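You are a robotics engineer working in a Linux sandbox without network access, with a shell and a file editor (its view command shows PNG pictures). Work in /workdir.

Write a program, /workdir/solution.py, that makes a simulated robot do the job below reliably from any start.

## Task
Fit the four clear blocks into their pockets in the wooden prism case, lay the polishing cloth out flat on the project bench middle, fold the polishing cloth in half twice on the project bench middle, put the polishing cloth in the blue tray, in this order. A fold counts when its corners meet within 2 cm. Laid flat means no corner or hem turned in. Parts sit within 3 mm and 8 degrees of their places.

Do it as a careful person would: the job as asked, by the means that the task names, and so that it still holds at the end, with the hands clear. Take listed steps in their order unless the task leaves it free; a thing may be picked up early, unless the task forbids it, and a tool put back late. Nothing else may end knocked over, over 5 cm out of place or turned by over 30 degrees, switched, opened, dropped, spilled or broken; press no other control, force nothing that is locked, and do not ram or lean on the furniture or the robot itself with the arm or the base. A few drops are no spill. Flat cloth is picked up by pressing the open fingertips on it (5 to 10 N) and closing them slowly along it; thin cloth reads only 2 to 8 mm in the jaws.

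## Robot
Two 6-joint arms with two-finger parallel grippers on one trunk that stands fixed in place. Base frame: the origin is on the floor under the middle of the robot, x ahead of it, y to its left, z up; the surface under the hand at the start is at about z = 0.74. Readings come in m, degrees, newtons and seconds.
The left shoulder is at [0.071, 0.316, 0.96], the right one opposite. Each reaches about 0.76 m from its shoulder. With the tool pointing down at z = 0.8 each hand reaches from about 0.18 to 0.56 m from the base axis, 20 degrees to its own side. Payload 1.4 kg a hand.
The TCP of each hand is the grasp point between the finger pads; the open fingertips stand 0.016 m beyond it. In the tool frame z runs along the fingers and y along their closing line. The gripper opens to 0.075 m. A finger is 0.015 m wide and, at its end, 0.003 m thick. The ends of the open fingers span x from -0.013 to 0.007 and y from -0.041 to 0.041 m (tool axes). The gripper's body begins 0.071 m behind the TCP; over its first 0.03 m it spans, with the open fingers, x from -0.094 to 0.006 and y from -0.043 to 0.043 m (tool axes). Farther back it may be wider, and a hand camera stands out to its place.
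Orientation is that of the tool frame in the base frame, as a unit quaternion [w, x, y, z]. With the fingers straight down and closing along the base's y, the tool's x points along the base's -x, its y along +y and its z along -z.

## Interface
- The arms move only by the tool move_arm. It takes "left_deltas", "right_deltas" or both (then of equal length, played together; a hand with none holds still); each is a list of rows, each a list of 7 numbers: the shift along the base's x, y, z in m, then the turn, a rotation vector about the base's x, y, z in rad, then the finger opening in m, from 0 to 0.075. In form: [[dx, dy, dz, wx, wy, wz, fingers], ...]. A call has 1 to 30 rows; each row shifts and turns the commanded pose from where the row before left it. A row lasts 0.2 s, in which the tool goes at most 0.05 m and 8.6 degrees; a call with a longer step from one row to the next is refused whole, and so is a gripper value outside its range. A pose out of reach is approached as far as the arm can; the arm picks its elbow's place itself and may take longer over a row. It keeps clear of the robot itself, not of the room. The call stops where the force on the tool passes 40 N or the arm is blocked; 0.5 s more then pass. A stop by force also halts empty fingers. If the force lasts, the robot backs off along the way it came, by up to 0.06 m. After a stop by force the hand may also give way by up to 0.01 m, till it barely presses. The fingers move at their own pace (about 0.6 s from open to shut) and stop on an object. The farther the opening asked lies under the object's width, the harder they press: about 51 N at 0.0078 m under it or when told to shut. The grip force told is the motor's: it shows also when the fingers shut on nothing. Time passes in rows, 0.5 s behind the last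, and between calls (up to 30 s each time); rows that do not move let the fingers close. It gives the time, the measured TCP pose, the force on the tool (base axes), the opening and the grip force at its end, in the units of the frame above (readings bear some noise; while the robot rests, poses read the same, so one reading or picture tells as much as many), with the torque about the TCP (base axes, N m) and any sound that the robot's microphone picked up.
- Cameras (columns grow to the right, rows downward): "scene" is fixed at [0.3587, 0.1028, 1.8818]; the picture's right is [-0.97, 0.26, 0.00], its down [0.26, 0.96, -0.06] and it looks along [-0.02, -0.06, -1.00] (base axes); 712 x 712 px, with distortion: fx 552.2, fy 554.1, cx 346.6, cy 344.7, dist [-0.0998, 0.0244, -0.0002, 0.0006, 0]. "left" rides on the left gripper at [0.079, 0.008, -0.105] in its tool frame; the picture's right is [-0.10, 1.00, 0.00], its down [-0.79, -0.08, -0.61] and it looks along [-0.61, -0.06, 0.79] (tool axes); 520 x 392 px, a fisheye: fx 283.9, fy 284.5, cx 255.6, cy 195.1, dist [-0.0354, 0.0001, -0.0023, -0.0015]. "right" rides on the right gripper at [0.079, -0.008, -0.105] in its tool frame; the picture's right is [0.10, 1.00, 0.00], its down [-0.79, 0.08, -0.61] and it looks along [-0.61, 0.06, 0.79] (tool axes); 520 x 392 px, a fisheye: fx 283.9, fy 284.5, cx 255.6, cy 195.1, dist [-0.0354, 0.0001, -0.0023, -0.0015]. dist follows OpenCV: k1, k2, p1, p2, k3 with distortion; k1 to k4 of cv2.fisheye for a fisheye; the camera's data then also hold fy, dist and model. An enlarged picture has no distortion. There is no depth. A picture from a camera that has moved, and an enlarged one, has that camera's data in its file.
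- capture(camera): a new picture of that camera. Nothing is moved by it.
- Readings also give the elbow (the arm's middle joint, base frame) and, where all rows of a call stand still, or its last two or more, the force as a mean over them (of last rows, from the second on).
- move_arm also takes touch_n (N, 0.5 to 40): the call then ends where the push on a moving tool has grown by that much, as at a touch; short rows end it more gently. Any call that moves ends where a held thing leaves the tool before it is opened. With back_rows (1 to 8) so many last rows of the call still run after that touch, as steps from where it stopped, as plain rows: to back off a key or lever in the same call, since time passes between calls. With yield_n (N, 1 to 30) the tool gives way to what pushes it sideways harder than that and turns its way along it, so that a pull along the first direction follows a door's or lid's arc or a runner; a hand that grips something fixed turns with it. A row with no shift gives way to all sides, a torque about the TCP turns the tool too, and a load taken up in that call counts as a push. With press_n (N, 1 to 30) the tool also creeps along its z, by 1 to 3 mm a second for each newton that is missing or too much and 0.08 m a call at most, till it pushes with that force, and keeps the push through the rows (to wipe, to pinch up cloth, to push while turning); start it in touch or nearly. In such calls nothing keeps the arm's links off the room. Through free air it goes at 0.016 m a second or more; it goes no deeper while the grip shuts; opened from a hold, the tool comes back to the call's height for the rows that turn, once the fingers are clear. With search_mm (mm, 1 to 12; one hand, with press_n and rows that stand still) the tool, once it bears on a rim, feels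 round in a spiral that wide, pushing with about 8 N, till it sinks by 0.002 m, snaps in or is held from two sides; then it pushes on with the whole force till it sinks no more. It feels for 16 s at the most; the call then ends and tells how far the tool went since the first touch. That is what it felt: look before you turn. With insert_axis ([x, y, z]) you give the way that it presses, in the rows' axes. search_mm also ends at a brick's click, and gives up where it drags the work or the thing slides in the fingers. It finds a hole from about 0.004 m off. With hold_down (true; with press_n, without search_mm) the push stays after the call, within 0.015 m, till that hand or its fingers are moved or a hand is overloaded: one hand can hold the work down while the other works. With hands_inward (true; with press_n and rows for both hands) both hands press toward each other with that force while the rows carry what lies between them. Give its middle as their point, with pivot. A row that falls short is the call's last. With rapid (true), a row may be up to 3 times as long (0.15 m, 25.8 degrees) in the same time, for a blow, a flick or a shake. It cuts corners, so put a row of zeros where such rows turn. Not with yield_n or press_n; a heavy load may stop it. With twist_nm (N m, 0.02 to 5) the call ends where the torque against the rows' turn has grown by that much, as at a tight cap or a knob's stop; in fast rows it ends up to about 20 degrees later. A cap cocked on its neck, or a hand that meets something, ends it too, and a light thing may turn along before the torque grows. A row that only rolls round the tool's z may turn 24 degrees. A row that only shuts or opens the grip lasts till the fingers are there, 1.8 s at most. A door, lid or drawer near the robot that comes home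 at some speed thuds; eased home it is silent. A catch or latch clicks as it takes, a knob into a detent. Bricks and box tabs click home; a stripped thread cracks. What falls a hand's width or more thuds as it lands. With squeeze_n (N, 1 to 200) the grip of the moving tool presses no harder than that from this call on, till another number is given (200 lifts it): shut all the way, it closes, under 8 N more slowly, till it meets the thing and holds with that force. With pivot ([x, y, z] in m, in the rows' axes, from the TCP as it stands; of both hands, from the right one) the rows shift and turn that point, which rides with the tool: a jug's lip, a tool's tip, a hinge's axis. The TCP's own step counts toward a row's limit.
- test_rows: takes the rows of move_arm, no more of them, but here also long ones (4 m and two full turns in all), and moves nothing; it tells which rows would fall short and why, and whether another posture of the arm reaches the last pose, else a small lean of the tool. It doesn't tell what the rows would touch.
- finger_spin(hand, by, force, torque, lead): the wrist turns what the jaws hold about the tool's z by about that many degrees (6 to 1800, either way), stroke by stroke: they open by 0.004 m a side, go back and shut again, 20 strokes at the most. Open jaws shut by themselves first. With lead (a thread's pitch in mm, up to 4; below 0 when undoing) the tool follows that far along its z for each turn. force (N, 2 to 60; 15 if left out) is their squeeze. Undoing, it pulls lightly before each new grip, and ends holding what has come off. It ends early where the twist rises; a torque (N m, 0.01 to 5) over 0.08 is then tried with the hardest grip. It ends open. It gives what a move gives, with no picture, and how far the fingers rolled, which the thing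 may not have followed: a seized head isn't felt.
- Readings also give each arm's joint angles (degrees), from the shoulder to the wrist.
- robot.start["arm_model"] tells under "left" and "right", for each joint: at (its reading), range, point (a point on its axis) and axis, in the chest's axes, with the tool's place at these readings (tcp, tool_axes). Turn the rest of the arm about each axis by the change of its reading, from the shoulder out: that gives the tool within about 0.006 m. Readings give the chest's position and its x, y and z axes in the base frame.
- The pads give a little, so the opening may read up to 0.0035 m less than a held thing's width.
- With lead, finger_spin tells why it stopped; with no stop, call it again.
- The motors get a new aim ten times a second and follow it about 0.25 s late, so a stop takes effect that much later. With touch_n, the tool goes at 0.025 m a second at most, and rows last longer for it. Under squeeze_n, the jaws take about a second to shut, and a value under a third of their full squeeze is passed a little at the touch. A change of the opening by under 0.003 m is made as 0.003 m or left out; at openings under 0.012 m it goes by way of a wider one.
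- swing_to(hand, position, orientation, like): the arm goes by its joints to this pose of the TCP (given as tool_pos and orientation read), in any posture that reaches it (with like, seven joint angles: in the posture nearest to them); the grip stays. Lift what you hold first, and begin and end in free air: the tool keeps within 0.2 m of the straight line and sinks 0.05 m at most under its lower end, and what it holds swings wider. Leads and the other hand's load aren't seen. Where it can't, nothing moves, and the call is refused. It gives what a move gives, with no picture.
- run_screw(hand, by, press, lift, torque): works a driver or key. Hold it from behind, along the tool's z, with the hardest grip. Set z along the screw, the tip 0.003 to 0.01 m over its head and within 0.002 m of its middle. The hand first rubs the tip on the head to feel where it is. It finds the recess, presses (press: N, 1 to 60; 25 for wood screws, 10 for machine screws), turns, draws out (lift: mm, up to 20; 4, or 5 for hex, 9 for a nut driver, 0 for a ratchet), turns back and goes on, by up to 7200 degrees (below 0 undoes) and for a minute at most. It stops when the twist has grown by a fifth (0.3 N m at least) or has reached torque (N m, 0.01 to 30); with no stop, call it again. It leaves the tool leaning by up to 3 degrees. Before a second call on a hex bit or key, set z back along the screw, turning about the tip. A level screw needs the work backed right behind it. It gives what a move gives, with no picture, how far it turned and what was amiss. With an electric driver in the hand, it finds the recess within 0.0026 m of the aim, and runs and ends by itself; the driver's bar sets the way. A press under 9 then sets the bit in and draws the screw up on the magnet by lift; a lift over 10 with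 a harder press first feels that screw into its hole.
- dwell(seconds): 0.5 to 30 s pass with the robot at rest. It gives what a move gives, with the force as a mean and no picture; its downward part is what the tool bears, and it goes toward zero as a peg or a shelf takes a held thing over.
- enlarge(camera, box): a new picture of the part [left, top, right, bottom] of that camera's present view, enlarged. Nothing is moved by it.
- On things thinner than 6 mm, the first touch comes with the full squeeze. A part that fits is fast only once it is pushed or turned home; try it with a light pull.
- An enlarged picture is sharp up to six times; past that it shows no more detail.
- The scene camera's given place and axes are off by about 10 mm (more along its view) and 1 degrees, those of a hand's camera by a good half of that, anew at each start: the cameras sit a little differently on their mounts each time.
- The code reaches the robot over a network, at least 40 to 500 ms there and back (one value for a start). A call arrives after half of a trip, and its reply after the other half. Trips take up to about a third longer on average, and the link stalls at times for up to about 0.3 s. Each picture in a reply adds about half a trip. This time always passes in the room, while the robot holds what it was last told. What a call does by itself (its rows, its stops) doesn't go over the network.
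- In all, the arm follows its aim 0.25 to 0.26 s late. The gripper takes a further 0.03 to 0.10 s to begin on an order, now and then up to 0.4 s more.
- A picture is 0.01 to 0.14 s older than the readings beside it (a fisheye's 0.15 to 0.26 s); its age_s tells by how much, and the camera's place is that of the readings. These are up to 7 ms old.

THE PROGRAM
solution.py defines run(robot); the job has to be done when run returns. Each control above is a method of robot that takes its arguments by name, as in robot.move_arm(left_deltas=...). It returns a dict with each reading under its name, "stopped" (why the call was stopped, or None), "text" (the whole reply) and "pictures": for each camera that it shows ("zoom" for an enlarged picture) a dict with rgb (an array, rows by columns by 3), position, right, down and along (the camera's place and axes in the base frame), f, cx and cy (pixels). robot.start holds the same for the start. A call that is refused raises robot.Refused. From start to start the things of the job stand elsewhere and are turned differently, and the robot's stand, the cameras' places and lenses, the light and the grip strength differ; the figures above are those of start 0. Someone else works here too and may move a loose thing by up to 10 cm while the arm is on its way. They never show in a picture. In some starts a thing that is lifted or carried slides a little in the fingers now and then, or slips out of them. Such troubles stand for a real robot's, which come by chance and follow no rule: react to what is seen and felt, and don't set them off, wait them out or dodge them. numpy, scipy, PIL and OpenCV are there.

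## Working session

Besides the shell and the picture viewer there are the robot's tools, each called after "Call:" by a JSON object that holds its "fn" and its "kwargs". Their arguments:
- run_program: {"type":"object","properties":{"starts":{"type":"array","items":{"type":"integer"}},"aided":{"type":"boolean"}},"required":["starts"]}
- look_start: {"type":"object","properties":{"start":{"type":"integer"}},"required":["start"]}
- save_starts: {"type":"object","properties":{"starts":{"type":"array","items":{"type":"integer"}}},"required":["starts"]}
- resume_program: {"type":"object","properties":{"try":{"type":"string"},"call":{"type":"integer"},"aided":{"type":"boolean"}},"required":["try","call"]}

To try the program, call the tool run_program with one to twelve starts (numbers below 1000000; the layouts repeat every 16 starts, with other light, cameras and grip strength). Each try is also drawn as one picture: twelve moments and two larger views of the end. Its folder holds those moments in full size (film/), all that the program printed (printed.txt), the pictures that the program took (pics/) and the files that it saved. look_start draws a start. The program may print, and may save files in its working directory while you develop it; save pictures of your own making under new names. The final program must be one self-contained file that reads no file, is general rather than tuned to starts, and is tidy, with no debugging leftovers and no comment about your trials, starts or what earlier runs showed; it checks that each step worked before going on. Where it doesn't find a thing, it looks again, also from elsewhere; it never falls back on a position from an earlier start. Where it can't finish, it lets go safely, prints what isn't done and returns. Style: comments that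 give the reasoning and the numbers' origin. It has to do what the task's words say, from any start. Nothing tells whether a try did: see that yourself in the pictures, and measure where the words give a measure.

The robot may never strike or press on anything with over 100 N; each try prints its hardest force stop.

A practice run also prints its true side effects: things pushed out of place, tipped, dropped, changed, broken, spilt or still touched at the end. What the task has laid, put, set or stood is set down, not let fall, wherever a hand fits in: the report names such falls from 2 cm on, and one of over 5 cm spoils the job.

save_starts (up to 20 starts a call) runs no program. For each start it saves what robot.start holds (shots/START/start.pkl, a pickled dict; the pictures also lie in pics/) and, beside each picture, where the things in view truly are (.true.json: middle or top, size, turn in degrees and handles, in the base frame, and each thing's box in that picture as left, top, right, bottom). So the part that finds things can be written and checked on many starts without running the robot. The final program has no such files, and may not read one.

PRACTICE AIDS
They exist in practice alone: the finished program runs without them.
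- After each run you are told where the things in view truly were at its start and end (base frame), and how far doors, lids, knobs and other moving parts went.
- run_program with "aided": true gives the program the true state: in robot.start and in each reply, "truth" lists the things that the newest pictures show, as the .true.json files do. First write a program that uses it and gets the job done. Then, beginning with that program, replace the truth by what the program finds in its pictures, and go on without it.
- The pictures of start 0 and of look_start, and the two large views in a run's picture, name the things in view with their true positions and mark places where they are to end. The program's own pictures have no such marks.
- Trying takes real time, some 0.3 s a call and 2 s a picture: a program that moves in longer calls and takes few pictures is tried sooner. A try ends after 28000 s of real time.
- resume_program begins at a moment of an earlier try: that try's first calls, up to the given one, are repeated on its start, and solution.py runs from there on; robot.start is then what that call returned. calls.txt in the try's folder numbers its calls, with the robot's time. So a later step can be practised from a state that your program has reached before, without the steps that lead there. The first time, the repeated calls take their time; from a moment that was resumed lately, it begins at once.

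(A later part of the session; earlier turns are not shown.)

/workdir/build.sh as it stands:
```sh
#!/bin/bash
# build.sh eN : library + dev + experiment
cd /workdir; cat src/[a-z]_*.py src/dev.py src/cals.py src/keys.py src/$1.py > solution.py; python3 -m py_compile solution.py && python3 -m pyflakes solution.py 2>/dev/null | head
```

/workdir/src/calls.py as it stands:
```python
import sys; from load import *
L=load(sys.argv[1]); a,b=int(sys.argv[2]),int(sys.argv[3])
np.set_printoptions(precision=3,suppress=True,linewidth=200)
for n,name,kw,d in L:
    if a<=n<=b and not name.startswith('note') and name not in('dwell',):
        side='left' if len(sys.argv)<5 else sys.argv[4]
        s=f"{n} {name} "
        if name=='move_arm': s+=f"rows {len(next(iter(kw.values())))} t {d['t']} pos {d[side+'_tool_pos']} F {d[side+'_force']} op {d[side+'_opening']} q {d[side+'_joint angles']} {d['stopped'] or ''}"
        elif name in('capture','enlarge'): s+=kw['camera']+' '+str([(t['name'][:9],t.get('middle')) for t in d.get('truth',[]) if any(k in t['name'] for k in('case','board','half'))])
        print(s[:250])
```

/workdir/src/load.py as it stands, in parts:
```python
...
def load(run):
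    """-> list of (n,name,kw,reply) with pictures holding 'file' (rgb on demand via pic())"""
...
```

```bash
cd /workdir && grep -v crept runs/060_start6/log.txt | sed -n 1,150p | cut -c1-170
```

```text
find tray [ 0.3185 -0.0909  0.7579] 83.94252514732767 0.7576923076923077
find tray [ 0.3186 -0.091   0.7575] 83.93750302357022 0.7615384615384615
calibrated 9 [ 0.   0.9  0.7  2.7  0.4 34.2  3.5  0.3  0.2]
find case [0.4685 0.5967 0.7418] -123.09298910497651 0.956989247311828
find case [0.4685 0.5967 0.7418] -123.09332134344616 0.956989247311828
calibrated 17 [ 0.1  0.1  0.3  1.6  1.5 37.6  7.6  0.3  0.5  0.1  0.2  0.4  0.4  1.4  0.4  0.4  0.3]
ready 109 None 208.47988390922546
find board [0.2438 0.5762 0.7379] 85.6054258310049 0.9047619047619048
stock ['triangle', 'half-round', 'oblong', 'round'] [array([0.2103, 0.5367, 0.76  ]), array([0.2788, 0.5314, 0.76  ]), array([0.2029, 0.605 , 0.76  ]), array([0.2829, 0.6
 spot [0.2103 0.5367 0.76  ] {'triangle': 0.89, 'half-round': 0.3, 'oblong': 0.29, 'round': 0.1}
 spot [0.2788 0.5314 0.76  ] {'triangle': 0.36, 'half-round': 0.58, 'oblong': 0.91, 'round': 0.32}
 spot [0.2029 0.605  0.76  ] {'triangle': 0.41, 'half-round': 0.82, 'oblong': 0.43, 'round': 0.25}
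 spot [0.2829 0.6219 0.76  ] {'triangle': 0.14, 'half-round': 0.27, 'oblong': 0.33, 'round': 0.89}
hardest 0.3599999999999998
options [('triangle', 0.9, True), ('oblong', 0.3, True), ('half-round', 0.4, True), ('round', 0.1, True)]
176 hover round 0.81 [ 0.3028 -0.019   0.0265 -0.1271 -0.176  -2.4754]
178 down [-0.5043  0.2164  0.3805 -0.0364  0.0172  0.4015]
179 gripped 0.0364 0.0373
182 in hand 0.78 [ 0.1191  0.0032 -0.0953 -0.0924  0.5057  0.1972]
184 case 0.98 [-0.4449  0.0455 -0.2817  0.029   0.0393  0.0796]
186 low [-0.0656 -1.0831  0.1214 -0.3356 -0.0209  0.0362]
187 in [ 2.147   0.2129 -0.6632 -0.3015  0.4271  0.2687] [1.4 1.8 0.8] [0.9762 0.2171 0.    ]
hardest 0.3599999999999998
options [('triangle', 0.9, True), ('oblong', 0.3, True), ('half-round', 0.4, True)]
197 hover oblong 0.42 [-13.4207  14.2256  -0.0629   0.0028  -0.1059  -2.4711]
find case [0.4616 0.5978 0.7417] -122.46392020168452 0.9794117647058823
stock ['oblong'] [array([0.2698, 0.5609, 0.76  ])]
 spot [0.2698 0.5609 0.76  ] {'oblong': 0.89}
hardest 0.3599999999999998
options [('triangle', 1.3, True), ('half-round', 0.4, True), ('oblong', 0.3, True)]
225 hover oblong 0.87 [ 0.0924 -0.0569 -0.1394 -0.3691  0.1872  0.0473]
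227 down [-0.3772  0.0928  0.8582 -0.3727  0.3291  0.1144]
228 gripped 0.027 0.028
235 in hand 0.97 [-0.0246  0.1557  0.6942 -0.7922  0.8261  0.0154]
241 case 0.98 [ 0.7768  1.2952 -0.377  -0.005   0.0166 -0.0095]
243 low [ 2.9521  3.1998  5.4609  0.2345 -0.1565  0.0038]
244 in [ 2.2752  1.1738 10.6247  0.5579 -2.0335  0.1327] [-2.7 -1.   4.3] [-0.9762 -0.2169  0.    ]
245 rocked [ 1.3942  3.1689 10.9035  1.1618 -1.4621  0.1886] [-1.2 -1.6  4.5]
252 in hand 0.9 [-0.0504 -0.0518  0.0755 -0.133   0.2238  0.0337]
258 case 0.98 [ 0.1604 -0.0203 -0.5194 -0.0077  0.0345  0.0585]
260 low [ 0.2736  0.0876  2.3132 -0.1551  0.2772 -0.0266]
261 in [ 2.4805  1.0287  8.9913  1.1049 -0.3641  0.0011] [-1.1 -1.3  4.8] [ 0.2179 -0.976   0.    ]
262 rocked [ 4.6106  3.977   8.6169  1.5747 -0.5531  0.1554] [-3.4 -1.3  2.4]
269 in hand 0.91 [-0.0412 -0.0377  0.0489  0.0387 -0.025  -0.0222]
275 case 0.99 [ 2.1682 -0.0665 -0.4714  0.0364 -0.02    0.7645]
277 low [ 3.0259  2.9943  3.8441  0.4293 -0.2111  0.2703]
278 in [ 1.876   0.2577 10.0588 -0.2246 -1.2157 -0.17  ] [0.1 1.  5.6] [-0.2309  0.973   0.    ]
279 rocked [ 2.1785  3.2788 10.0538  0.8935 -1.4236  0.0324] [-1.6 -2.4  3.7]
286 in hand 0.87 [-0.0095 -0.0335  0.0264 -0.1107  0.1447  0.0165]
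292 case 0.99 [ 0.2774  0.7201 -0.4386 -0.0313  0.0055 -0.0135]
294 low [-0.1415 -1.3563 -0.6099 -0.135   0.1346  0.1711]
295 in [ 1.8937  1.4243  0.3097 -0.4405  0.7295  0.0559] [3.7 1.5 0.3] [0.973  0.2307 0.    ]
hardest 0.3599999999999998
options [('triangle', 0.9, True), ('half-round', 0.4, True)]
305 hover half-round 0.94 [-0.2216 -0.1395  0.0256 -0.163  -0.0388 -0.2004]
307 down [-0.2684 -0.164  -0.3374 -0.1996  0.5509  0.3211]
308 gripped 0.0266 0.028
315 in hand 0.73 [ 0.1566  0.1164  0.3115 -0.6732  0.6153 -0.9187]
321 case 0.9 [-0.0837 -0.5896  0.2997 -0.0103  0.0275 -0.1794]
323 low [-0.8123 -0.9425 -2.2659 -0.1924  0.4374  0.1463]
324 in [ 1.7185  0.1948 -0.2593  0.1186  0.9284  0.2838] [1.9 0.6 0.4] [ 0.8495 -0.5276  0.    ]
hardest 0.3599999999999998
options [('triangle', 0.9, True)]
334 hover triangle 0.87 [-1.203   1.2967 -0.1231 -0.133   0.5647  0.1606]
336 down [ 0.198  -0.6375  0.2024 -0.2103  0.2858 -0.161 ]
337 gripped 0.0439 0.045
stock ['triangle'] [array([0.2692, 0.5697, 0.76  ])]
 spot [0.2692 0.5697 0.76  ] {'triangle': 0.81}
hardest 0.3599999999999998
options [('triangle', 0.8, True)]
365 hover triangle 0.8 [ 0.4407  0.4056 -0.1622 -0.2805 -0.542   0.316 ]
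367 down [-0.616  -0.8777 -0.4186 -0.3478  0.3598  0.0143]
368 gripped 0.0439 0.045
371 in hand 0.76 [0.2686 0.2318 0.5599 0.9833 1.3061 0.9113]
373 case 0.89 [ 1.4498  0.0423 -0.0236 -0.0409 -0.046   0.1491]
375 low [ 0.6961  0.8974  4.7178  0.0643  0.3083 -0.1954]
376 in [ 2.5256  2.876   9.7124  0.7428 -0.9866  0.0408] [-4.3 -3.3  3.5] [-0.8804 -0.4742  0.    ]
377 rocked [ 3.961   3.7805 10.671   0.9808 -1.3708 -0.0028] [ 0.1  0.5 -0.5]
384 in hand 0.81 [ 0.0983  0.0417 -0.0451  0.1281  0.0799  0.2636]
390 case 0.86 [-0.0558 -0.099  -0.4009 -0.0578 -0.0592  0.1995]
392 low [-1.7927 -1.1652 -0.7506 -0.2768  0.5414 -0.2514]
393 in [ 1.3874  2.2183 10.2674  0.6321  0.9164  0.3321] [1.8 2.  3.5] [ 0.8527 -0.5224  0.    ]
394 rocked [ 6.4253  4.1499  7.595   1.1331 -0.6358  0.1191] [-2.  -1.  -0.2]
397 in hand 0.8 [ 0.0971 -0.0526 -0.048  -0.0138  0.3004  0.063 ]
399 case 0.84 [ 7.5138  4.0403  0.0986 -0.0277 -0.064  -0.657 ]
401 low [-0.2186  0.4867  1.5562 -0.0821  0.4735 -0.0134]
402 in [ 2.0937  1.6159 10.384   0.5615 -0.6092 -0.0238] [-2.6 -1.5  2.3] [-0.8842 -0.4671  0.    ]
403 rocked [ 3.8139  2.1738 11.3463  0.9553 -1.1471 -0.039 ] [-2.  -2.4 -0.6]
406 in hand 0.83 [ 0.1013 -0.0349 -0.0021  0.2944  0.0516  0.0191]
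408 case 0.89 [-0.4784 -0.0415 -0.5705 -0.0751 -0.0307  0.0899]
410 low [ 2.108   2.      6.1733  0.5361 -0.1862  0.107 ]
411 in [ 0.9998  0.8762  9.7783  0.7215 -1.2804 -0.1992] [-2.3 -1.9  4.8] [-0.8835 -0.4685  0.    ]
412 rocked [ 1.0111  1.4452  9.5961  0.9352 -1.3158  0.0642] [-2.9 -2.3  0.1]
stock ['triangle'] [array([0.3911, 0.4696, 0.76  ])]
 spot [0.3911 0.4696 0.76  ] {'triangle': 0.52}
hardest 0.36
options [('triangle', 1.9, True)]
440 hover triangle 0.37 [-0.7476  2.5208 -0.0219 -0.1727  0.2047 -9.9991]
stock ['triangle'] [array([0.3911, 0.4695, 0.76  ])]
 spot [0.3911 0.4695 0.76  ] {'triangle': 0.49}
hardest 0.36
options [('triangle', 2.0, True)]
463 hover triangle 0.38 [-1.3418  0.2168 -0.0384  0.5411  0.1551 -3.15  ]
stock ['triangle'] [array([0.3913, 0.4693, 0.76  ])]
 spot [0.3913 0.4693 0.76  ] {'triangle': 0.88}
hardest 0.36
options [('triangle', 1.2, True)]
490 hover triangle 0.86 [ 0.436   0.8133 -0.1632  0.3027  0.2963 -0.0084]
492 down [-1.4392 -1.3557 -0.7758 -0.322   0.666  -0.2109]
493 gripped 0.0436 0.045
500 in hand 0.67 [-0.2118 -0.1033 -0.6842 -0.2361 -1.0568 -0.6623]
506 case 0.9 [ 0.5391  0.4821  0.5302  0.0665 -0.0073 -0.0309]
508 low [ 0.0177  0.1057  3.3271 -0.2233  0.4459  0.0736]
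509 in [-0.1543  0.7455 -0.6103  0.273  -0.2995  0.0426] [-2.  -1.1  0.9] [-0.8837 -0.468   0.    ]
  inspect case 0.93 [-0.527  -0.5208  0.2158 -0.1824 -0.2556 -0.0091]
  inspect case 0.91 [-0.2378  0.3635 -0.2186  0.0998  0.0822  0.04  ]
  inspect triangle 0.79 [-0.2166 -0.1715 -0.4087  0.0897 -0.7528  0.4303]
  inspect half-round 0.74 [ 0.4897 -0.1899 -0.3007  0.0341  0.2879  0.0661]
  inspect oblong 0.84 [ 0.5239  0.0768 -0.3263  0.0499  0.211   0.0704]
  inspect round 0.94 [ 0.286   0.1632 -0.4242 -0.2816 -0.115   0.0021]
blocks done 521 None 1181.756624698639
slant 0
lane [0.435 0.16 ] middle 0.2550000000000009 shift [-0.     -0.1212 -0.    ] ['tray', 'case', 'board', 'round', 'oblong', 'half-round', 'triangle', 'shirt', 'tub']
find tray [ 0.3111 -0.0718  0.7407] 83.54202503974342 0.7576923076923077
   tray grip 0.0029 [-0.81  0.01  0.3 ]
find tray [ 0.3086 -0.1879  0.7398] 83.8847615496161 0.8423076923076923
538 == r0 share 0.16 quad [120. 295.  70. 205.] flaw 19 open 0.17 top 0.815 mid [0.34  0.229] d01,23,12,03,02,13 [ 89. 202. 188.  76. 262.  75.] 
 tips [([0.352, 0.054], 0.0, 0.0, False), ([0.373, 0.06], 0.03, 0.07, False), ([0.382, 0.249], 0.01, 0.03, False), ([0.379, 0.331], 0.3, 0.61, False), ([0.371, 0.332], 0.
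 pair 2.22 [array([0.361, 0.084]), array([0.329, 0.298])] 12
   strayed 0
   miss [-1.  -0.1 -1.1 -0.  -0.1 -0.3]
   miss [-0.8 -0.4 -1.2 -0.   0.6  0.2]
  STOP pinch stopped in row 11 (left hand): the held thing left the tool; the commanded pose is now the measured one
   544 right shut [-1.4  1.3  2.1  0.3  0.   0.2] F [-0.21  0.67 12.17] 0.0018 56.1 [12. 10.]
   544 left shut [-1.6 -0.8 -0.3 -0.2  0.4  0.2] F [-0.18 -0.66 12.81] 0.0025 21.1 [12. 10.]
   up [0.0018, 0.0022]
 laid -1 0.315 [0.0018, 0.0022] [0.03309414444766702, 0.5667711826503272]
561 == r1 share 0.33 quad [183. 144. 236. 437.] flaw 46 open 0.34 top 0.773 mid [0.298 0.2  ] d01,23,12,03,02,13 [171. 167. 313. 171. 338. 189.] 
 tips [([0.238, -0.024], 0.0, np.float64(0.02), True), ([0.42, 0.258], 0.89, np.float64(2.59), False), ([0.308, 0.361], 0.0, np.float64(0.16), True), ([0.289, 0.373], 0.1
 pair 4.99 [array([0.25 , 0.004]), array([0.3983, 0.236 ])] -33
   strayed 0
   miss [-1.9 -0.2 -3.3 -0.   0.  -0. ]
   miss [-1.8  0.7 -1.2  0.2  0.3  0.1]
   565 right shut [ 2.5  7.5  2.2  2.3 -0.6  0.2] F [-0.69 -0.78 12.34] 0.0018 50.4 [-33. -12.]
   565 left shut [-5.3 -0.8 -1.   0.   0.8 -0. ] F [ 0.1   0.29 12.25] 0.0022 56.6 [-33.  10.]
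   up [0.0018, 0.0022]
 laid 1 0.268 [0.0018, 0.0022] [0.004387925569993848, 0.8889246240606594]
576 == r2 share 0.90 quad [313. 337. 337. 339.] flaw 18 open 0.88 top 0.757 mid [0.461 0.149] d01,23,12,03,02,13 [323. 264. 330. 325. 413. 464.] 
  gaps [[0.65, 0.32], [0.3, 0.32], [0.31, -0.03], [0.66, -0.03]] [27. 15. 14. 47.] 47
  hem [0.31 0.14] [12. 11.] 0.026
```

```bash
cd /workdir/src && python3 calls.py ../runs/060_start0 249 282 left | cut -c1-230; grep -h -m2 hardest ../runs/060_*/log.txt; for r in ../runs/00[5-9]* ../runs/010*; do echo $r $(grep -h -m1 hardest $r/log.txt) $(grep -c 'draw case' $r/log.txt) $(grep -c ' rocked' $r/log.txt); done 2>/dev/null
```

```text
249 enlarge left [('wooden pr', None), ('half-roun', None), ('prism boa', None)]
251 capture left [('wooden pr', None), ('half-roun', None), ('prism boa', None)]
253 capture left [('wooden pr', None), ('half-roun', None), ('prism boa', None)]
255 capture left [('wooden pr', None), ('half-roun', None), ('prism boa', None)]
256 move_arm rows 4 t 450.6 pos [0.6741, 0.4077, 0.8028] F [-4.6, -0.5, -0.7] op 0.027 q [-11.7, 65.3, 0.0, 50.9, 25.0, 79.4, -15.9] 
257 move_arm rows 4 t 452.1 pos [0.6666, 0.404, 0.7731] F [-1.8, 0.5, 1.4] op 0.027 q [-11.4, 67.2, 0.0, 53.3, 22.7, 79.5, -15.9] 
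258 move_arm rows 10 t 454.7 pos [0.6749, 0.4082, 0.7727] F [0.7, -0.7, 3.1] op 0.027 q [-12.2, 75.1, 0.0, 36.2, 34.6, 77.7, -14.8] 
259 move_arm rows 14 t 458.4 pos [0.6829, 0.409, 0.7735] F [4.8, 0.2, 0.5] op 0.027 q [-12.2, 75.1, 0.0, 37.0, 31.6, 77.7, -14.9] 
260 move_arm rows 6 t 460.3 pos [0.6716, 0.4076, 0.8031] F [0.8, -0.6, -0.5] op 0.027 q [-12.3, 72.3, 0.0, 34.7, 39.3, 77.5, -14.8] 
262 enlarge left [('wooden pr', None), ('half-roun', None), ('prism boa', None)]
264 enlarge left [('wooden pr', None), ('half-roun', None), ('prism boa', None)]
266 enlarge left [('wooden pr', None), ('half-roun', None), ('prism boa', None)]
268 capture left [('wooden pr', None), ('half-roun', None), ('prism boa', None)]
270 capture left [('wooden pr', None), ('half-roun', None), ('prism boa', None)]
272 capture left [('wooden pr', None), ('half-roun', None), ('prism boa', None)]
273 move_arm rows 16 t 479.4 pos [0.4055, 0.3986, 0.7821] F [-1.7, -1.2, 7.5] op 0.027 q [-20.5, 20.1, 0.0, 138.8, -14.2, 75.9, -16.3] 
274 move_arm rows 2 t 481.1 pos [0.4001, 0.3976, 0.7755] F [0.2, -0.5, 0.9] op 0.034 q [-20.5, 20.9, 0.0, 139.2, -14.2, 76.2, -16.4] 
275 move_arm rows 7 t 483.2 pos [0.4019, 0.3986, 0.8712] F [-0.9, 0.6, -0.7] op 0.034 q [-20.4, 4.7, 0.0, 130.0, 11.7, 76.4, -16.5] 
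276 move_arm rows 18 t 487.6 pos [0.1337, 0.1089, 0.984] F [0.8, 0.4, 0.2] op 0.034 q [69.7, -3.3, 0.0, 107.3, 78.0, 89.9, -3.8] 
277 capture scene [('wooden pr', None)]
278 enlarge scene [('wooden pr', None)]
279 enlarge scene [('wooden pr', None)]
280 enlarge scene [('wooden pr', None)]
281 move_arm rows 18 t 494.8 pos [0.3696, 0.4367, 0.8579] F [0.2, -0.7, 0.3] op 0.0746 q [-30.5, 16.5, 0.0, 114.3, 48.4, 62.6, -107.5] 
hardest 1.3543823362338498
hardest 1.555766403810329
hardest 0.3599999999999998
hardest 0.3599999999999998
hardest 1.1664000000000012
hardest 1.1664000000000012
hardest 0.705600000000002
hardest 0.705600000000002
hardest 0.3599999999999998
hardest 0.3599999999999998
hardest 0.705600000000002
hardest 0.705600000000002
../runs/005_start1 0 0
../runs/005_start10 0 0
../runs/005_start5 0 0
../runs/006_start0 0 0
../runs/006_start1 0 0
../runs/006_start10 0 0
../runs/006_start12 0 0
../runs/006_start3 0 0
../runs/006_start5 0 0
../runs/006_start7 0 0
../runs/006_start9 0 0
../runs/007_start0 0 0
../runs/007_start9 0 0
../runs/008_start1 0 0
../runs/008_start10 0 0
../runs/008_start12 0 0
../runs/008_start5 0 0
../runs/009_start0 hardest 1.1664000000000012 0 0
../runs/009_start12 hardest 0.36 0 2
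../runs/009_start2 hardest 3.6761256986227906 0 0
../runs/009_start3 hardest 0.014400000000000026 0 1
../runs/009_start7 hardest 0.705600000000002 0 2
../runs/009_start9 0 0
../runs/010_start0
```

```bash
cd /workdir && ls shots | head -30 | tr '\n' ' '; cat > /tmp/q.py <<'E'
import json,glob,numpy as np
for s in range(16):
    f=glob.glob(f'/workdir/shots/{s}/**/*scene*.true.json',recursive=True)
    if not f: print(s,'none'); continue
    d=json.load(open(f[0])); d=d if isinstance(d,list) else d.get('things',d)
    for t in d:
        if 'case' in t['name']:
            m=np.array(t['middle'][:2]); a=np.radians(t['turn_deg'] if 'turn_deg' in t else t['turn']); R=np.array([[np.cos(a),-np.sin(a)],[np.sin(a),np.cos(a)]])
            P=m+np.array([[-42,30],[42,30],[-42,-36],[42,-34]])@R.T*1e-3
            print(s,m,round(np.degrees(a)),np.linalg.norm(P-[0.071,0.316],axis=1).round(3))
E
python3 /tmp/q.py; grep -n "BLOCK_HEIGHT =\|BOARD_HEIGHT =\|FOAM\b.*=\|POCKETS =" src/*.py | head; grep -l "draw case" runs/*/log.txt; grep -A12 "draw case" runs/010_start10/log.txt | cut -c1-200 | head -60
```

```text
0 1 10 11 12 13 14 15 2 3 4 5 6 7 8 9 src/c_fit.py:96:BLOCK_HEIGHT, BOARD_HEIGHT = 0.026, 0.012
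src/c_fit.py:117:    FLOOR, FOAM, FRAME = 0.008, 0.019, 0.021
src/c_fit.py:118:    POCKETS = {"triangle": vec(-0.042, 0.030), "half-round": vec(0.042, 0.036),Traceback (most recent call last):
  File "/tmp/q.py", line 8, in <module>
    m=np.array(t['middle'][:2]); a=np.radians(t['turn_deg'] if 'turn_deg' in t else t['turn']); R=np.array([[np.cos(a),-np.sin(a)],[np.sin(a),np.cos(a)]])
               ~^^^^^^^^^^
KeyError: 'middle'
grep: runs/010_start10/log.txt: No such file or directory
```

```bash
cd /workdir && python3 - <<'E'
import json,glob,numpy as np
for s in range(16):
    f=glob.glob(f'/workdir/shots/{s}/**/*scene*.true.json',recursive=True)
    d=json.load(open(f[0])); d=d if isinstance(d,list) else d.get('things',d)
    for t in d:
        if t['name']=='wooden prism case':
            if s==0: print(t)
            k=[k for k in t if isinstance(t[k],list) and len(t[k])==3][0]; a=np.radians([v for kk,v in t.items() if 'turn' in kk or 'yaw' in kk][0])
            m=np.array(t[k][:2]); R=np.array([[np.cos(a),-np.sin(a)],[np.sin(a),np.cos(a)]])
            P=m+np.array([[-42,30],[42,30],[-42,-36],[42,-34]])@R.T*1e-3
            print(s,m,round(np.degrees(a)),np.linalg.norm(P-[0.071,0.316],axis=1).round(3))
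E
ls runs/010* runs/009_start2 | head -30; grep -c . runs/010*/log.txt; grep -h "hardest\|draw" runs/010*/log.txt | head -40
```

```text
{'name': 'wooden prism case', 'centre': [0.608, 0.378, 0.75], 'size': [0.176, 0.146, 0.021], 'yaw': 172.0, 'tilt': 0, 'foot_top_z': [0.74, 0.761], 'box': [214, 497, 310, 584]}
0 [0.608 0.378] 172 [0.575 0.493 0.591 0.51 ]
1 [0.455 0.56 ] -88 [0.503 0.462 0.449 0.405]
2 [0.528 0.671] -106 [0.63  0.565 0.594 0.525]
3 [0.478 0.462] -102 [0.48  0.439 0.427 0.382]
4 [0.574 0.419] -19 [0.495 0.565 0.459 0.535]
5 [0.569 0.393] -80 [0.535 0.536 0.469 0.473]
6 [0.467 0.598] -123 [0.536 0.46  0.514 0.435]
7 [0.571 0.495] 68 [0.481 0.539 0.533 0.584]
8 [0.476 0.53 ] -94 [0.506 0.464 0.453 0.407]
9 [0.45  0.683] -87 [0.578 0.525 0.531 0.474]
10 [0.568 0.445] -100 [0.559 0.526 0.501 0.466]
11 [0.553 0.467] -103 [0.553 0.512 0.498 0.455]
12 [0.515 0.494] 67 [0.428 0.489 0.477 0.532]
13 [0.499 0.6  ] 177 [0.532 0.462 0.569 0.503]
14 [0.447 0.531] -87 [0.479 0.444 0.423 0.385]
15 [0.468 0.458] -158 [0.466 0.382 0.464 0.38 ]
runs/009_start2:
calls.txt
film
film.png
log.pkl
log.txt
pics
printed.txt
solution.py

runs/010_start0:
calls.txt
film
film.png
log.pkl
pics
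printed.txt
solution.pygrep: runs/010*/log.txt: No such file or directory
grep: runs/010*/log.txt: No such file or directory
```

```bash
cd /workdir && grep -h " up \[.*\[\[\| hang \[\|== turned\|== fold2\|anew" runs/060_start{9,4,6,11}/log.txt | cut -c1-210; cat mk.sh; cat src/e40b.py 2>/dev/null | tail -30; head -3 runs/052_start0/log.txt | cut -c1-200; sed -n 100,108p runs/052_start0/calls.txt
```

```text
    500 up [0.0019, 0.0019] [[-151, -172, 1], [-143, 180, 1], [177, 173, 3], [166, -181, 3]] [352. 354. 320. 317. 477. 474.]
    502 hang [0.0017, 0.0019] [[19, -172, 5], [16, 175, 10], [44, 175, 17], [44, -173, 20]] [347. 348.  29.  29. 348. 349.]
517 == turned share 0.50 quad [175. 341. 175. 355.] flaw 3 open 0.5 top 0.75 mid [0.462 0.068] d01,23,12,03,02,13 [346. 345.   3.   2. 345. 347.] C [[-171, -26, 2], [172, 25, -3], [170, 23, -1], [-172, -24, 2]]
    524 up [0.0021, 0.0021] [[-140, -96, 5], [168, -92, 1], [163, -95, 3], [-138, -93, 5]] [308. 302.   6.   3. 303. 306.]
    526 hang [0.0021, 0.0021] [[3, -88, 15], [43, -85, 19], [48, -79, 24], [-20, -79, 22]] [40. 68.  9. 26. 47. 63.]
533 == fold2 share 0.26 quad [170. 175. 186. 179.] flaw 4 open 0.26 top 0.759 mid [0.53  0.075] d01,23,12,03,02,13 [ 7. 22.  8. 15. 14. 20.] C [[2, -3, -4], [5, 3, -2], [3, 8, 4], [-12, -7, 0]] 
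    393 up [0.0018, 0.0018] [[-150, 175, 5], [167, 170, 2], [171, -184, 3], [-148, -178, 1]] [317. 319. 354. 353. 481. 470.]
    395 hang [0.0018, 0.0018] [[4, 172, 11], [13, 168, 18], [3, -182, 14], [0, -179, 10]] [ 12.   6. 350. 351. 354. 347.]
409 == turned share 0.52 quad [178. 358. 175. 358.] flaw 4 open 0.51 top 0.753 mid [ 0.448 -0.003] d01,23,12,03,02,13 [  9.   6. 350. 352. 356. 346.] C [[176, 27, -2], [170, 26, 5], [-176, -29, 0], [-172, -25, 
    415 up [0.0026, 0.0021] [[157, -91, 1], [146, -92, 8], [-156, -82, 3], [-152, -80, 1]] [ 13.   5. 302. 309. 313. 298.]
    417 hang [0.0026, 0.0021] [[13, -72, 10], [25, -85, 29], [1, -75, 11], [4, -69, 8]] [26.  8. 31. 10. 12. 34.]
424 == fold2 share 0.27 quad [173. 190. 197. 177.] flaw 14 open 0.27 top 0.762 mid [0.528 0.03 ] d01,23,12,03,02,13 [22. 12. 17.  9. 10. 28.] C [[7, 1, -1], [-9, -13, 5], [-3, 1, -2], [5, 10, -2]] 
    669 up [0.0018, 0.0018] [[-146, 176, 12], [168, 169, 2], [166, -186, 1], [-154, -170, 3]] [314. 320. 355. 346. 478. 468.]
    671 hang [0.0022, 0.0018] [[-8, 175, 15], [7, 173, 20], [14, -169, 13], [11, -170, 7]] [ 16.   7. 342. 346. 345. 343.]
686 == turned share 0.51 quad [176. 350. 175. 350.] flaw 4 open 0.5 top 0.751 mid [0.449 0.057] d01,23,12,03,02,13 [ 10.   6. 347. 346. 352. 341.] C [[174, 28, -2], [168, 28, 6], [-174, -28, -2], [-168, -27, -2
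    694 up [0.0029, 0.0022] [[169, -84, 1], [157, -86, 8], [-147, -80, 1], [-145, -82, 1]] [ 14.   2. 304. 314. 316. 302.]
    696 hang [0.0025, 0.0022] [[8, -79, 5], [17, -89, 26], [2, -67, 4], [6, -74, 1]] [25.  9. 35.  7. 13. 31.]
703 == fold2 share 0.27 quad [181. 200. 181. 167.] flaw 22 open 0.26 top 0.755 mid [0.518 0.066] d01,23,12,03,02,13 [20.  6. 23. 11.  9. 28.] C [[4, -3, -2], [-13, -11, 5], [1, 6, -2], [7, 8, -2]] 
    379 up [0.002, 0.002] [[-157, 184, 6], [160, 175, 3], [162, -180, 1], [-161, -170, 1]] [317. 323. 355. 354. 483. 472.]
    381 hang [0.002, 0.002] [[-8, 178, 12], [4, 175, 17], [-8, -174, 19], [-12, -170, 10]] [ 13.  11. 349. 348. 352. 345.]
393 == turned share 0.51 quad [175. 359. 173. 356.] flaw 2 open 0.51 top 0.75 mid [ 0.452 -0.04 ] d01,23,12,03,02,13 [  9.   6. 352. 352. 358. 346.] C [[178, 25, -2], [172, 22, 4], [-178, -24, 0], [-172, -24, -
    399 up [0.002, 0.0016] [[167, -74, 1], [161, -75, 7], [-159, -89, 2], [-157, -89, 1]] [  9.   2. 320. 324. 326. 318.]
403 == turned share 0.47 quad [168. 329. 174. 341.] flaw 8 open 0.47 top 0.761 mid [ 0.475 -0.043] d01,23,12,03,02,13 [  9.   6. 321. 322. 327. 315.] C [[160, 35, -2], [154, 33, 4], [-160, -34, -1], [-154, -35,
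    409 up [0.0031, 0.0023] [[149, -88, 1], [131, -97, 8], [-152, -75, 2], [-143, -79, 1]] [ 21.   9. 283. 292. 301. 275.]
    411 hang [0.0027, 0.0023] [[6, -65, 13], [15, -82, 35], [-8, -68, 14], [1, -70, 26]] [29. 15. 34. 14. 14. 21.]
418 == fold2 share 0.27 quad [170. 189. 189. 182.] flaw 16 open 0.27 top 0.761 mid [ 0.516 -0.01 ] d01,23,12,03,02,13 [28.  7. 17. 21. 14. 13.] C [[13, 8, -2], [-5, -12, 5], [0, 4, -2], [-6, 0, -1]] 
#!/bin/bash
# mk.sh eN 'python line' : library + eNb.py + line
cd /workdir; (cat src/$1b.py; echo "$2") > src/$1.py; ./build.sh $1
            self.rig.play({hand: way[-1:] * 4 for hand, way in ways.items()}, {hand: np.linspace(hand.opening, c, 4) for hand, c in zip(H, close)})
        for hand, T in poses.items():
            log('  ', self.rig.robot.n, hand.side, 'shut', (gap(T, hand.at) * S6).round(1), 'F', hand.force, hand.opening, self.rig.robot.last[hand.side + '_grasp_force'])
        self.follow({hand: line(hand.aim, T, rows=2) + [raised(T, 0.012)] for hand, T in poses.items()})
        fold_log(self.rig, 'up', poses)
        for k in range(4):
            jammed = [h for h in H if h.opening > 0.0045]
            if not jammed: break
            for h in jammed:
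                T0 = raised(poses[h], 0.002); g = goal_of(T0)
                T = tip_pose(g._replace(roll=g.roll + 18 * DEG, tip=g.tip + 0.001 * EZ), g.facing, g.lean)
                self.rig.play({h: line(h.aim, T0, rows=2) + [T0] * 2 + line(T0, T, rows=3) + [T] * 5}, {h: np.r_[0, 0, [0.018] * 5, np.linspace(0.018, 0, 4)[1:], 0, 0]})
                self.follow({h: line(h.aim, raised(poses[h], 0.012), rows=4)})
            fold_log(self.rig, 'reshut', poses)
        end = vec(0.41 - SIDE / 4 + span[0] / 2, y, BENCH_Z)
        aims = lambda: {h: h.aim for h in H}
        self.lead(station(middle, 0.07, angle, 0), station((middle + end + 0.23 * EX) / 2, 0.19, (angle + 90 * DEG) / 2, 0), station(end + 0.22 * EX, 0.19, 90 * DEG, 0)); fold_log(self.rig, 'hang0', aims())
        if land:
            self.lead(*[station(end + EX * back, z, 90 * DEG, roll) for back, z in ((0.24, 0.18), (0.22, 0.158), (0.135, 0.115), (0.02, 0.02), (0, 0.008))]); fold_log(self.rig, 'down', aims())
            self.let_go(*H, span=0.026); self.zlog('free')

def run(robot):
    robot,rig,place,s=quick(robot); job=Z(place); R,L=rig.right,rig.left
    try:
        place.park()
        lie=job.begin('flat')
        exec(ACT, globals(), locals())
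    except Exception:
        import traceback; log(traceback.format_exc())
    log('end',robot.n,_tm.time()-robot.t0)
4 == turned share 0.50 quad [173. 349. 174. 353.] flaw 4 open 0.49 top 0.755 mid [ 0.453 -0.04 ] d01,23,12,03,02,13 [ 13.  10. 345. 341. 351. 335.] C [[-173, -26, 8], [-166, -29, -3], [174, 28, -2], [
offset [ 0.0086 -0.0002  0.    ]
 fold 0.8 Pinch(inset=0.017, span=0.054, force=24, least=0, most=1) Lay(middle=array([0.41, 0.05, 0.74]), heading=1.5707963267948966, way=1, roll=0.5585053606381855, run=0.24) [(99, 30), (279, 35)]
100 301.9 s move_arm
101 308.4 s move_arm
102 308.5 s capture
103 308.9 s enlarge
104 310.2 s dwell
105 310.3 s capture
106 310.6 s capture
107 310.9 s capture
108 311.8 s swing_to
```

```bash
cd /workdir && for r in runs/05[2-9]*; do echo "== $r: $(tail -1 $r/solution.py | cut -c1-260)"; grep -h "shut\|up \[\|hang\|free\|down\|fold2" $r/log.txt | cut -c1-190; done
```

```text
== runs/052_start0: """
   8 right shut [-4.6 -5.5 -7.4 -2.3  0.8 -0.8] F [-0.5  0.9 26.3] 0.0028 51.2 [99. 30.]
   8 left shut [-10.1   6.3  -8.4   2.4   2.8   0.5] F [-3.5 -0.1 32.6] 0.005 8.5 [-81.  35.]
   up [0.0028, 0.0023]
    10 up [0.0028, 0.0023] [[-163, -79, 12], [-157, -83, 1], [146, -90, 3], [129, -88, 4]] [ 13.  17. 303. 293. 310. 286.]
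    12 hang [0.0028, 0.0023] [[-37, -76, 16], [-21, -67, 8], [13, -78, 12], [4, -81, 32]] [20. 22. 36. 44. 50. 37.]
    14 down [0.0028, 0.0023] [[128, -78, 1], [140, -68, 1], [149, -85, 1], [130, -85, 3]] [16. 19. 19.  7. 21. 20.]
20 == fold2 share 0.27 quad [184. 182. 181. 175.] flaw 13 open 0.26 top 0.763 mid [ 0.483 -0.032] d01,23,12,03,02,13 [18. 19. 20.  7. 23. 20.] C [[-10, 1, 0], [4, 12, 0], [12, -6, 0], [-7, -
35 == fold2 share 0.27 quad [174. 185. 183. 181.] flaw 12 open 0.27 top 0.762 mid [ 0.484 -0.028] d01,23,12,03,02,13 [17. 19. 19.  7. 23. 20.] C [[-10, 0, 0], [4, 11, 0], [13, -6, 0], [-7, -
== runs/053_start0: """
20 == fold2 share 0.27 quad [173. 187. 183. 180.] flaw 13 open 0.27 top 0.759 mid [ 0.483 -0.027] d01,23,12,03,02,13 [18. 19. 19.  7. 23. 21.] C [[-9, 0, 0], [4, 12, 0], [13, -5, 0], [-6, -6
== runs/054_start0: """
    19 free [0.0504, 0.0601] [499. -29.] [[-8, -1, 1], [6, 12, 1], [12, -6, 1], [-9, -4, 4]] [18. 21. 19.  5. 21. 22.] top 0.758
    28 free [0.0504, 0.0601] [496. -25.] [[-8, 0, 1], [6, 12, 1], [12, -6, 1], [-9, -5, 4]] [18. 21. 19.  6. 21. 23.] top 0.757
31 == fold2 share 0.27 quad [174. 187. 183. 181.] flaw 13 open 0.27 top 0.757 mid [ 0.476 -0.022] d01,23,12,03,02,13 [18. 21. 19.  6. 21. 23.] C [[-8, 0, -1], [6, 12, -1], [12, -6, -1], [-9,
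== runs/055_start0: """
   7 right shut [-1.6 -3.5 -0.1 -1.6  0.  -0.5] F [-0.22 -0.4  21.07] 0.0089 36.3 [99. 30.]
   7 left shut [-5.5  3.2 -2.8  1.5  1.   0.8] F [-0.95  1.25 21.97] 0.0028 23.1 [-81.  35.]
   up [0.0083, 0.0027]
    9 up [0.0083, 0.0027] [[-170, -70, 12], [-165, -75, 1], [152, -87, 3], [133, -87, 4]] [ 13.  18. 317. 304. 322. 298.]
    12 hang0 [0.0081, 0.0027] [[-49, -66, 32], [-28, -26, 7], [20, 54, 6], [-20, -67, 43]] [ 52. 133.  93.  31. 141.  55.]
    14 down 0 0 [0.0083, 0.0027] [[130, -74, 1], [159, -24, 17], [201, 40, 19], [140, -82, 1]] [ 60. 138.  77.  13. 136.  63.]
    16 hang0 [0.0081, 0.0027] [[-25, -66, 26], [-14, -12, 4], [25, 63, 2], [-16, -75, 42]] [ 59. 149.  85.  20. 140.  74.]
    18 down 0 40 [0.0083, 0.0027] [[146, -64, 1], [164, -5, 12], [196, 65, 20], [142, -77, 2]] [ 63. 153.  77.  14. 140.  76.]
    20 hang40 [0.0083, 0.0026] [[-31, -71, 27], [-28, -7, 1], [28, 70, 3], [-15, -84, 39]] [ 69. 164.  95.  24. 155.  87.]
    22 down 40 45 [0.0083, 0.0026] [[148, -62, 1], [164, 2, 19], [208, 48, 17], [143, -80, 2]] [ 68. 144.  64.  19. 126.  86.]
    24 hang0 [0.0082, 0.0026] [[-24, -69, 29], [-22, -1, 1], [49, 60, 2], [-13, -83, 42]] [ 74. 161.  94.  22. 151.  92.]
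    28 hang0 [0.0081, 0.0026] [[-16, -68, 26], [-25, -9, 1], [30, 68, 1], [4, -81, 41]] [ 65. 156.  95.  28. 146.  87.]
    30 down 0 40 [0.0083, 0.0026] [[146, -67, 1], [166, -10, 5], [207, 40, 29], [142, -80, 2]] [ 61. 139.  69.  14. 126.  74.]
36 == fold2 share 0.29 quad [178. 171. 209. 212.] flaw 36 open 0.29 top 0.776 mid [0.495 0.001] d01,23,12,03,02,13 [ 61. 138.  68.  12. 126.  73.] C [[-19, -38, -8], [1, 19, -3], [42, 69, 19
== runs/056_start0: """
   7 right shut [ 0.9 -1.3  0.2 -0.9 -0.5 -0.5] F [ 0.06 -0.07 21.  ] 0.0023 51.1 [99. 30.]
   7 left shut [-4.8  3.2 -2.9  1.4  0.8  0.6] F [-0.8   1.15 21.45] 0.0074 32.9 [-81.  35.]
   up [0.0023, 0.0023]
    9 up [0.0023, 0.0023] [[-155, -85, 11], [-151, -87, 1], [138, -101, 2], [132, -95, 3]] [ 11.   8. 290. 287. 294. 284.]
    12 hang0 [0.0022, 0.0023] [[-31, -76, 37], [-7, -77, 40], [28, -89, 31], [22, -91, 46]] [24. 16. 38. 56. 61. 33.]
    14 down 0 0 [0.0022, 0.0023] [[114, -68, 2], [142, -65, 0], [158, -88, 1], [144, -87, 3]] [28. 14. 28. 36. 48. 22.]
    16 hang0 [0.0022, 0.0023] [[-37, -63, 41], [-16, -68, 37], [24, -79, 29], [14, -85, 47]] [22. 21. 42. 56. 64. 36.]
    18 down 0 40 [0.0022, 0.0023] [[120, -66, 1], [145, -62, 1], [159, -83, 1], [145, -80, 2]] [25. 14. 25. 29. 43. 18.]
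    20 hang40 [0.0022, 0.0023] [[-22, -73, 32], [-6, -72, 27], [27, -84, 27], [21, -88, 44]] [17. 18. 35. 47. 50. 36.]
    22 down 40 45 [0.0022, 0.0023] [[121, -66, 1], [148, -65, 1], [157, -85, 1], [143, -85, 2]] [27. 14. 22. 29. 41. 21.]
28 == fold2 share 0.27 quad [175. 178. 193. 182.] flaw 20 open 0.27 top 0.757 mid [ 0.473 -0.046] d01,23,12,03,02,13 [28. 15. 22. 29. 42. 21.] C [[-22, 8, -1], [6, 10, -1], [16, -10, 0], [1,
== runs/057_start0: ACT="lie=job.ridge(lie,0.043,0.028); lie,y=job.first(lie); job.mfold(lie,Pinch(.017,.054,22,0,1),[Lay(vec(x,y-.02,BENCH_Z),h*DEG,1,32*DEG,.24) for x in (.41,.39) for h in (90,100)])"
   7 left shut [-2.6  0.8 -2.5  0.3  0.2  0.2] F [ 0.23 -0.2  12.71] 0.0055 6.0 [-1.  0.]
   up [0.0018]
    9 ridge up [0.044, 0.0018] [465.  71.] [[171, -178, 14], [-174, -150, 1], [-175, 160, 1], [178, 167, 1]] [346. 353. 310. 345. 484. 474.] top 0.769
   17 right shut [-3.2  0.1  0.3 -0.3  0.4 -0.4] F [ 0.4   0.4  13.29] 0.0019 44.2 [90. 10.]
   17 left shut [-3.2  1.1 -2.9  0.2  0.7  0.2] F [-0.57 -0.18 12.17] 0.0019 51.0 [90.  0.]
   up [0.0019, 0.0019]
    19 up [0.0019, 0.0019] [[141, -183, 8], [-171, -172, 2], [-172, 178, 1], [147, 168, 1]] [312. 318. 350. 351. 478. 465.]
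    21 hang [0.0019, 0.0018] [[3, -180, 21], [-8, -166, 12], [-2, 173, 17], [-6, 168, 24]] [ 20.   9. 339. 348. 353. 334.]
    23 down [0.0019, 0.0018] [[144, -183, 9], [151, -173, 1], [145, 179, 2], [144, 168, 4]] [ 15.  11. 352. 351. 362. 341.]
   38 right shut [-5.4 -3.8 -4.3 -1.7  1.2 -1. ] F [-0.7  1.5 27. ] 0.0086 50.9 [99. 30.]
   38 left shut [-6.9  5.7 -7.3  1.9  1.4  0.6] F [ 0.3  0.1 25.2] 0.0031 20.7 [-81.  35.]
   up [0.0079, 0.0029]
    40 up [0.0079, 0.0029] [[-169, -74, 13], [-163, -81, 1], [149, -84, 2], [135, -83, 4]] [ 15.  14. 312. 304. 318. 297.]
    42 hang [0.0077, 0.0029] [[-54, -65, 13], [-77, -20, 1], [-36, -22, 1], [1, -89, 27]] [ 52.  81.  41.  62.  48. 107.]
    44 down [0.0076, 0.003] [[145, -55, 1], [119, 8, 0], [202, 20, 5], [138, -81, 1]] [ 68. 120.  84.  27.  94.  91.]
50 == fold2 share 0.32 quad [184. 204. 209. 210.] flaw 34 open 0.31 top 0.764 mid [0.5   0.023] d01,23,12,03,02,13 [ 68. 121.  84.  28.  94.  92.] C [[-6, -28, -1], [-32, 35, -2], [51, 47, 4
== runs/058_start0: ACT="job.two(lie)"
   7 right shut [-0.6 -0.7  2.4  0.1  0.2 -0.4] F [-0.73 -1.23 17.48] 0.0081 36.6
   7 left shut [-5.4  0.7 -2.2  0.7  0.8  0.4] F [-0.68  0.93 17.23] 0.003 20.1
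    9 up [0.0078, 0.003] [[-163, -77, 12], [-159, -81, 1], [155, -76, 2], [140, -76, 4]] [ 12.  14. 313. 304. 318. 299.]
    12 reshut [0.0069, 0.003] [[-162, -76, 13], [-158, -79, 1], [153, -78, 2], [139, -77, 4]] [ 13.  14. 312. 301. 315. 298.]
    15 reshut [0.0049, 0.003] [[-163, -74, 14], [-160, -76, 1], [153, -77, 2], [138, -76, 4]] [ 13.  15. 313. 301. 316. 298.]
    17 hang0 [0.0048, 0.003] [[-57, -7, 31], [-34, -20, 22], [-9, -54, 14], [-15, -63, 28]] [29. 18. 43. 71. 70. 47.]
    19 down [0.0048, 0.003] [[129, -74, 1], [147, -62, 2], [153, -68, 3], [136, -74, 4]] [22. 18.  9.  8. 25. 16.]
    22 free [0.0257, 0.026] [501. -20.] [[-13, -4, 1], [6, 8, 2], [12, 2, 3], [-5, -4, 4]] [22. 18.  9.  9. 26. 16.] top 0.768
== runs/059_start0: ACT="lie,y=job.first(lie,-1); job.two(lie,inset=(.017,.015),flip=(0,1),lean=(30,32))"
   8 right shut [ 0.6 -1.3  0.9 -0.9  0.2 -0.4] F [-0.17 -0.8  12.91] 0.0017 51.1 [90. 39.]
   8 left shut [-3.   2.5  0.7  1.4  1.2  1.2] F [-0.5  -0.42 14.57] 0.0017 50.6 [ 90. -20.]
   up [0.0017, 0.0017]
    10 up [0.0017, 0.0017] [[147, -176, 11], [-168, -171, 1], [-172, 176, 1], [145, 172, 1]] [315. 317. 347. 348. 475. 464.]
    12 hang [0.0017, 0.0017] [[4, -177, 21], [-13, -170, 20], [-12, 173, 18], [-13, 165, 19]] [ 18.   8. 343. 342. 350. 335.]
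    14 down [0.0017, 0.0017] [[-160, -178, 3], [-167, -170, 5], [-175, 174, 1], [-167, 168, 1]] [ 11.  10. 344. 346. 352. 338.]
   29 right shut [ 1.  -4.4  0.4 -1.1 -0.2 -0.2] F [-0.34 -0.25 16.8 ] 0.0022 38.0
   29 left shut [-3.1 -0.4 -2.3  0.4  0.3  0.1] F [-0.03  0.2  17.38] 0.0088 48.0
    31 up [0.0022, 0.0085] [[-174, 72, 3], [-162, 80, 6], [146, 88, 1], [142, 81, 1]] [ 15.   9. 308. 316. 321. 303.]
    34 reshut [0.0022, 0.0027] [[-168, 80, 3], [-149, 91, 3], [139, 97, 1], [141, 85, 1]] [ 22.  13. 288. 309. 308. 290.]
    36 hang0 [0.0022, 0.0027] [[-12, 91, 40], [-52, 79, 76], [-13, 91, 44], [-3, 82, 36]] [55. 16. 52. 14.  4. 64.]
    38 down [0.0022, 0.0027] [[134, 88, 13], [118, 84, 0], [139, 102, 1], [145, 84, 3]] [21. 19. 28. 15. 19. 27.]
    41 free [0.0261, 0.0257] [498. 141.] [[0, -1, 13], [-16, -5, 0], [5, 12, 1], [10, -6, 3]] [21. 19. 27. 15. 18. 26.] top 0.76
```

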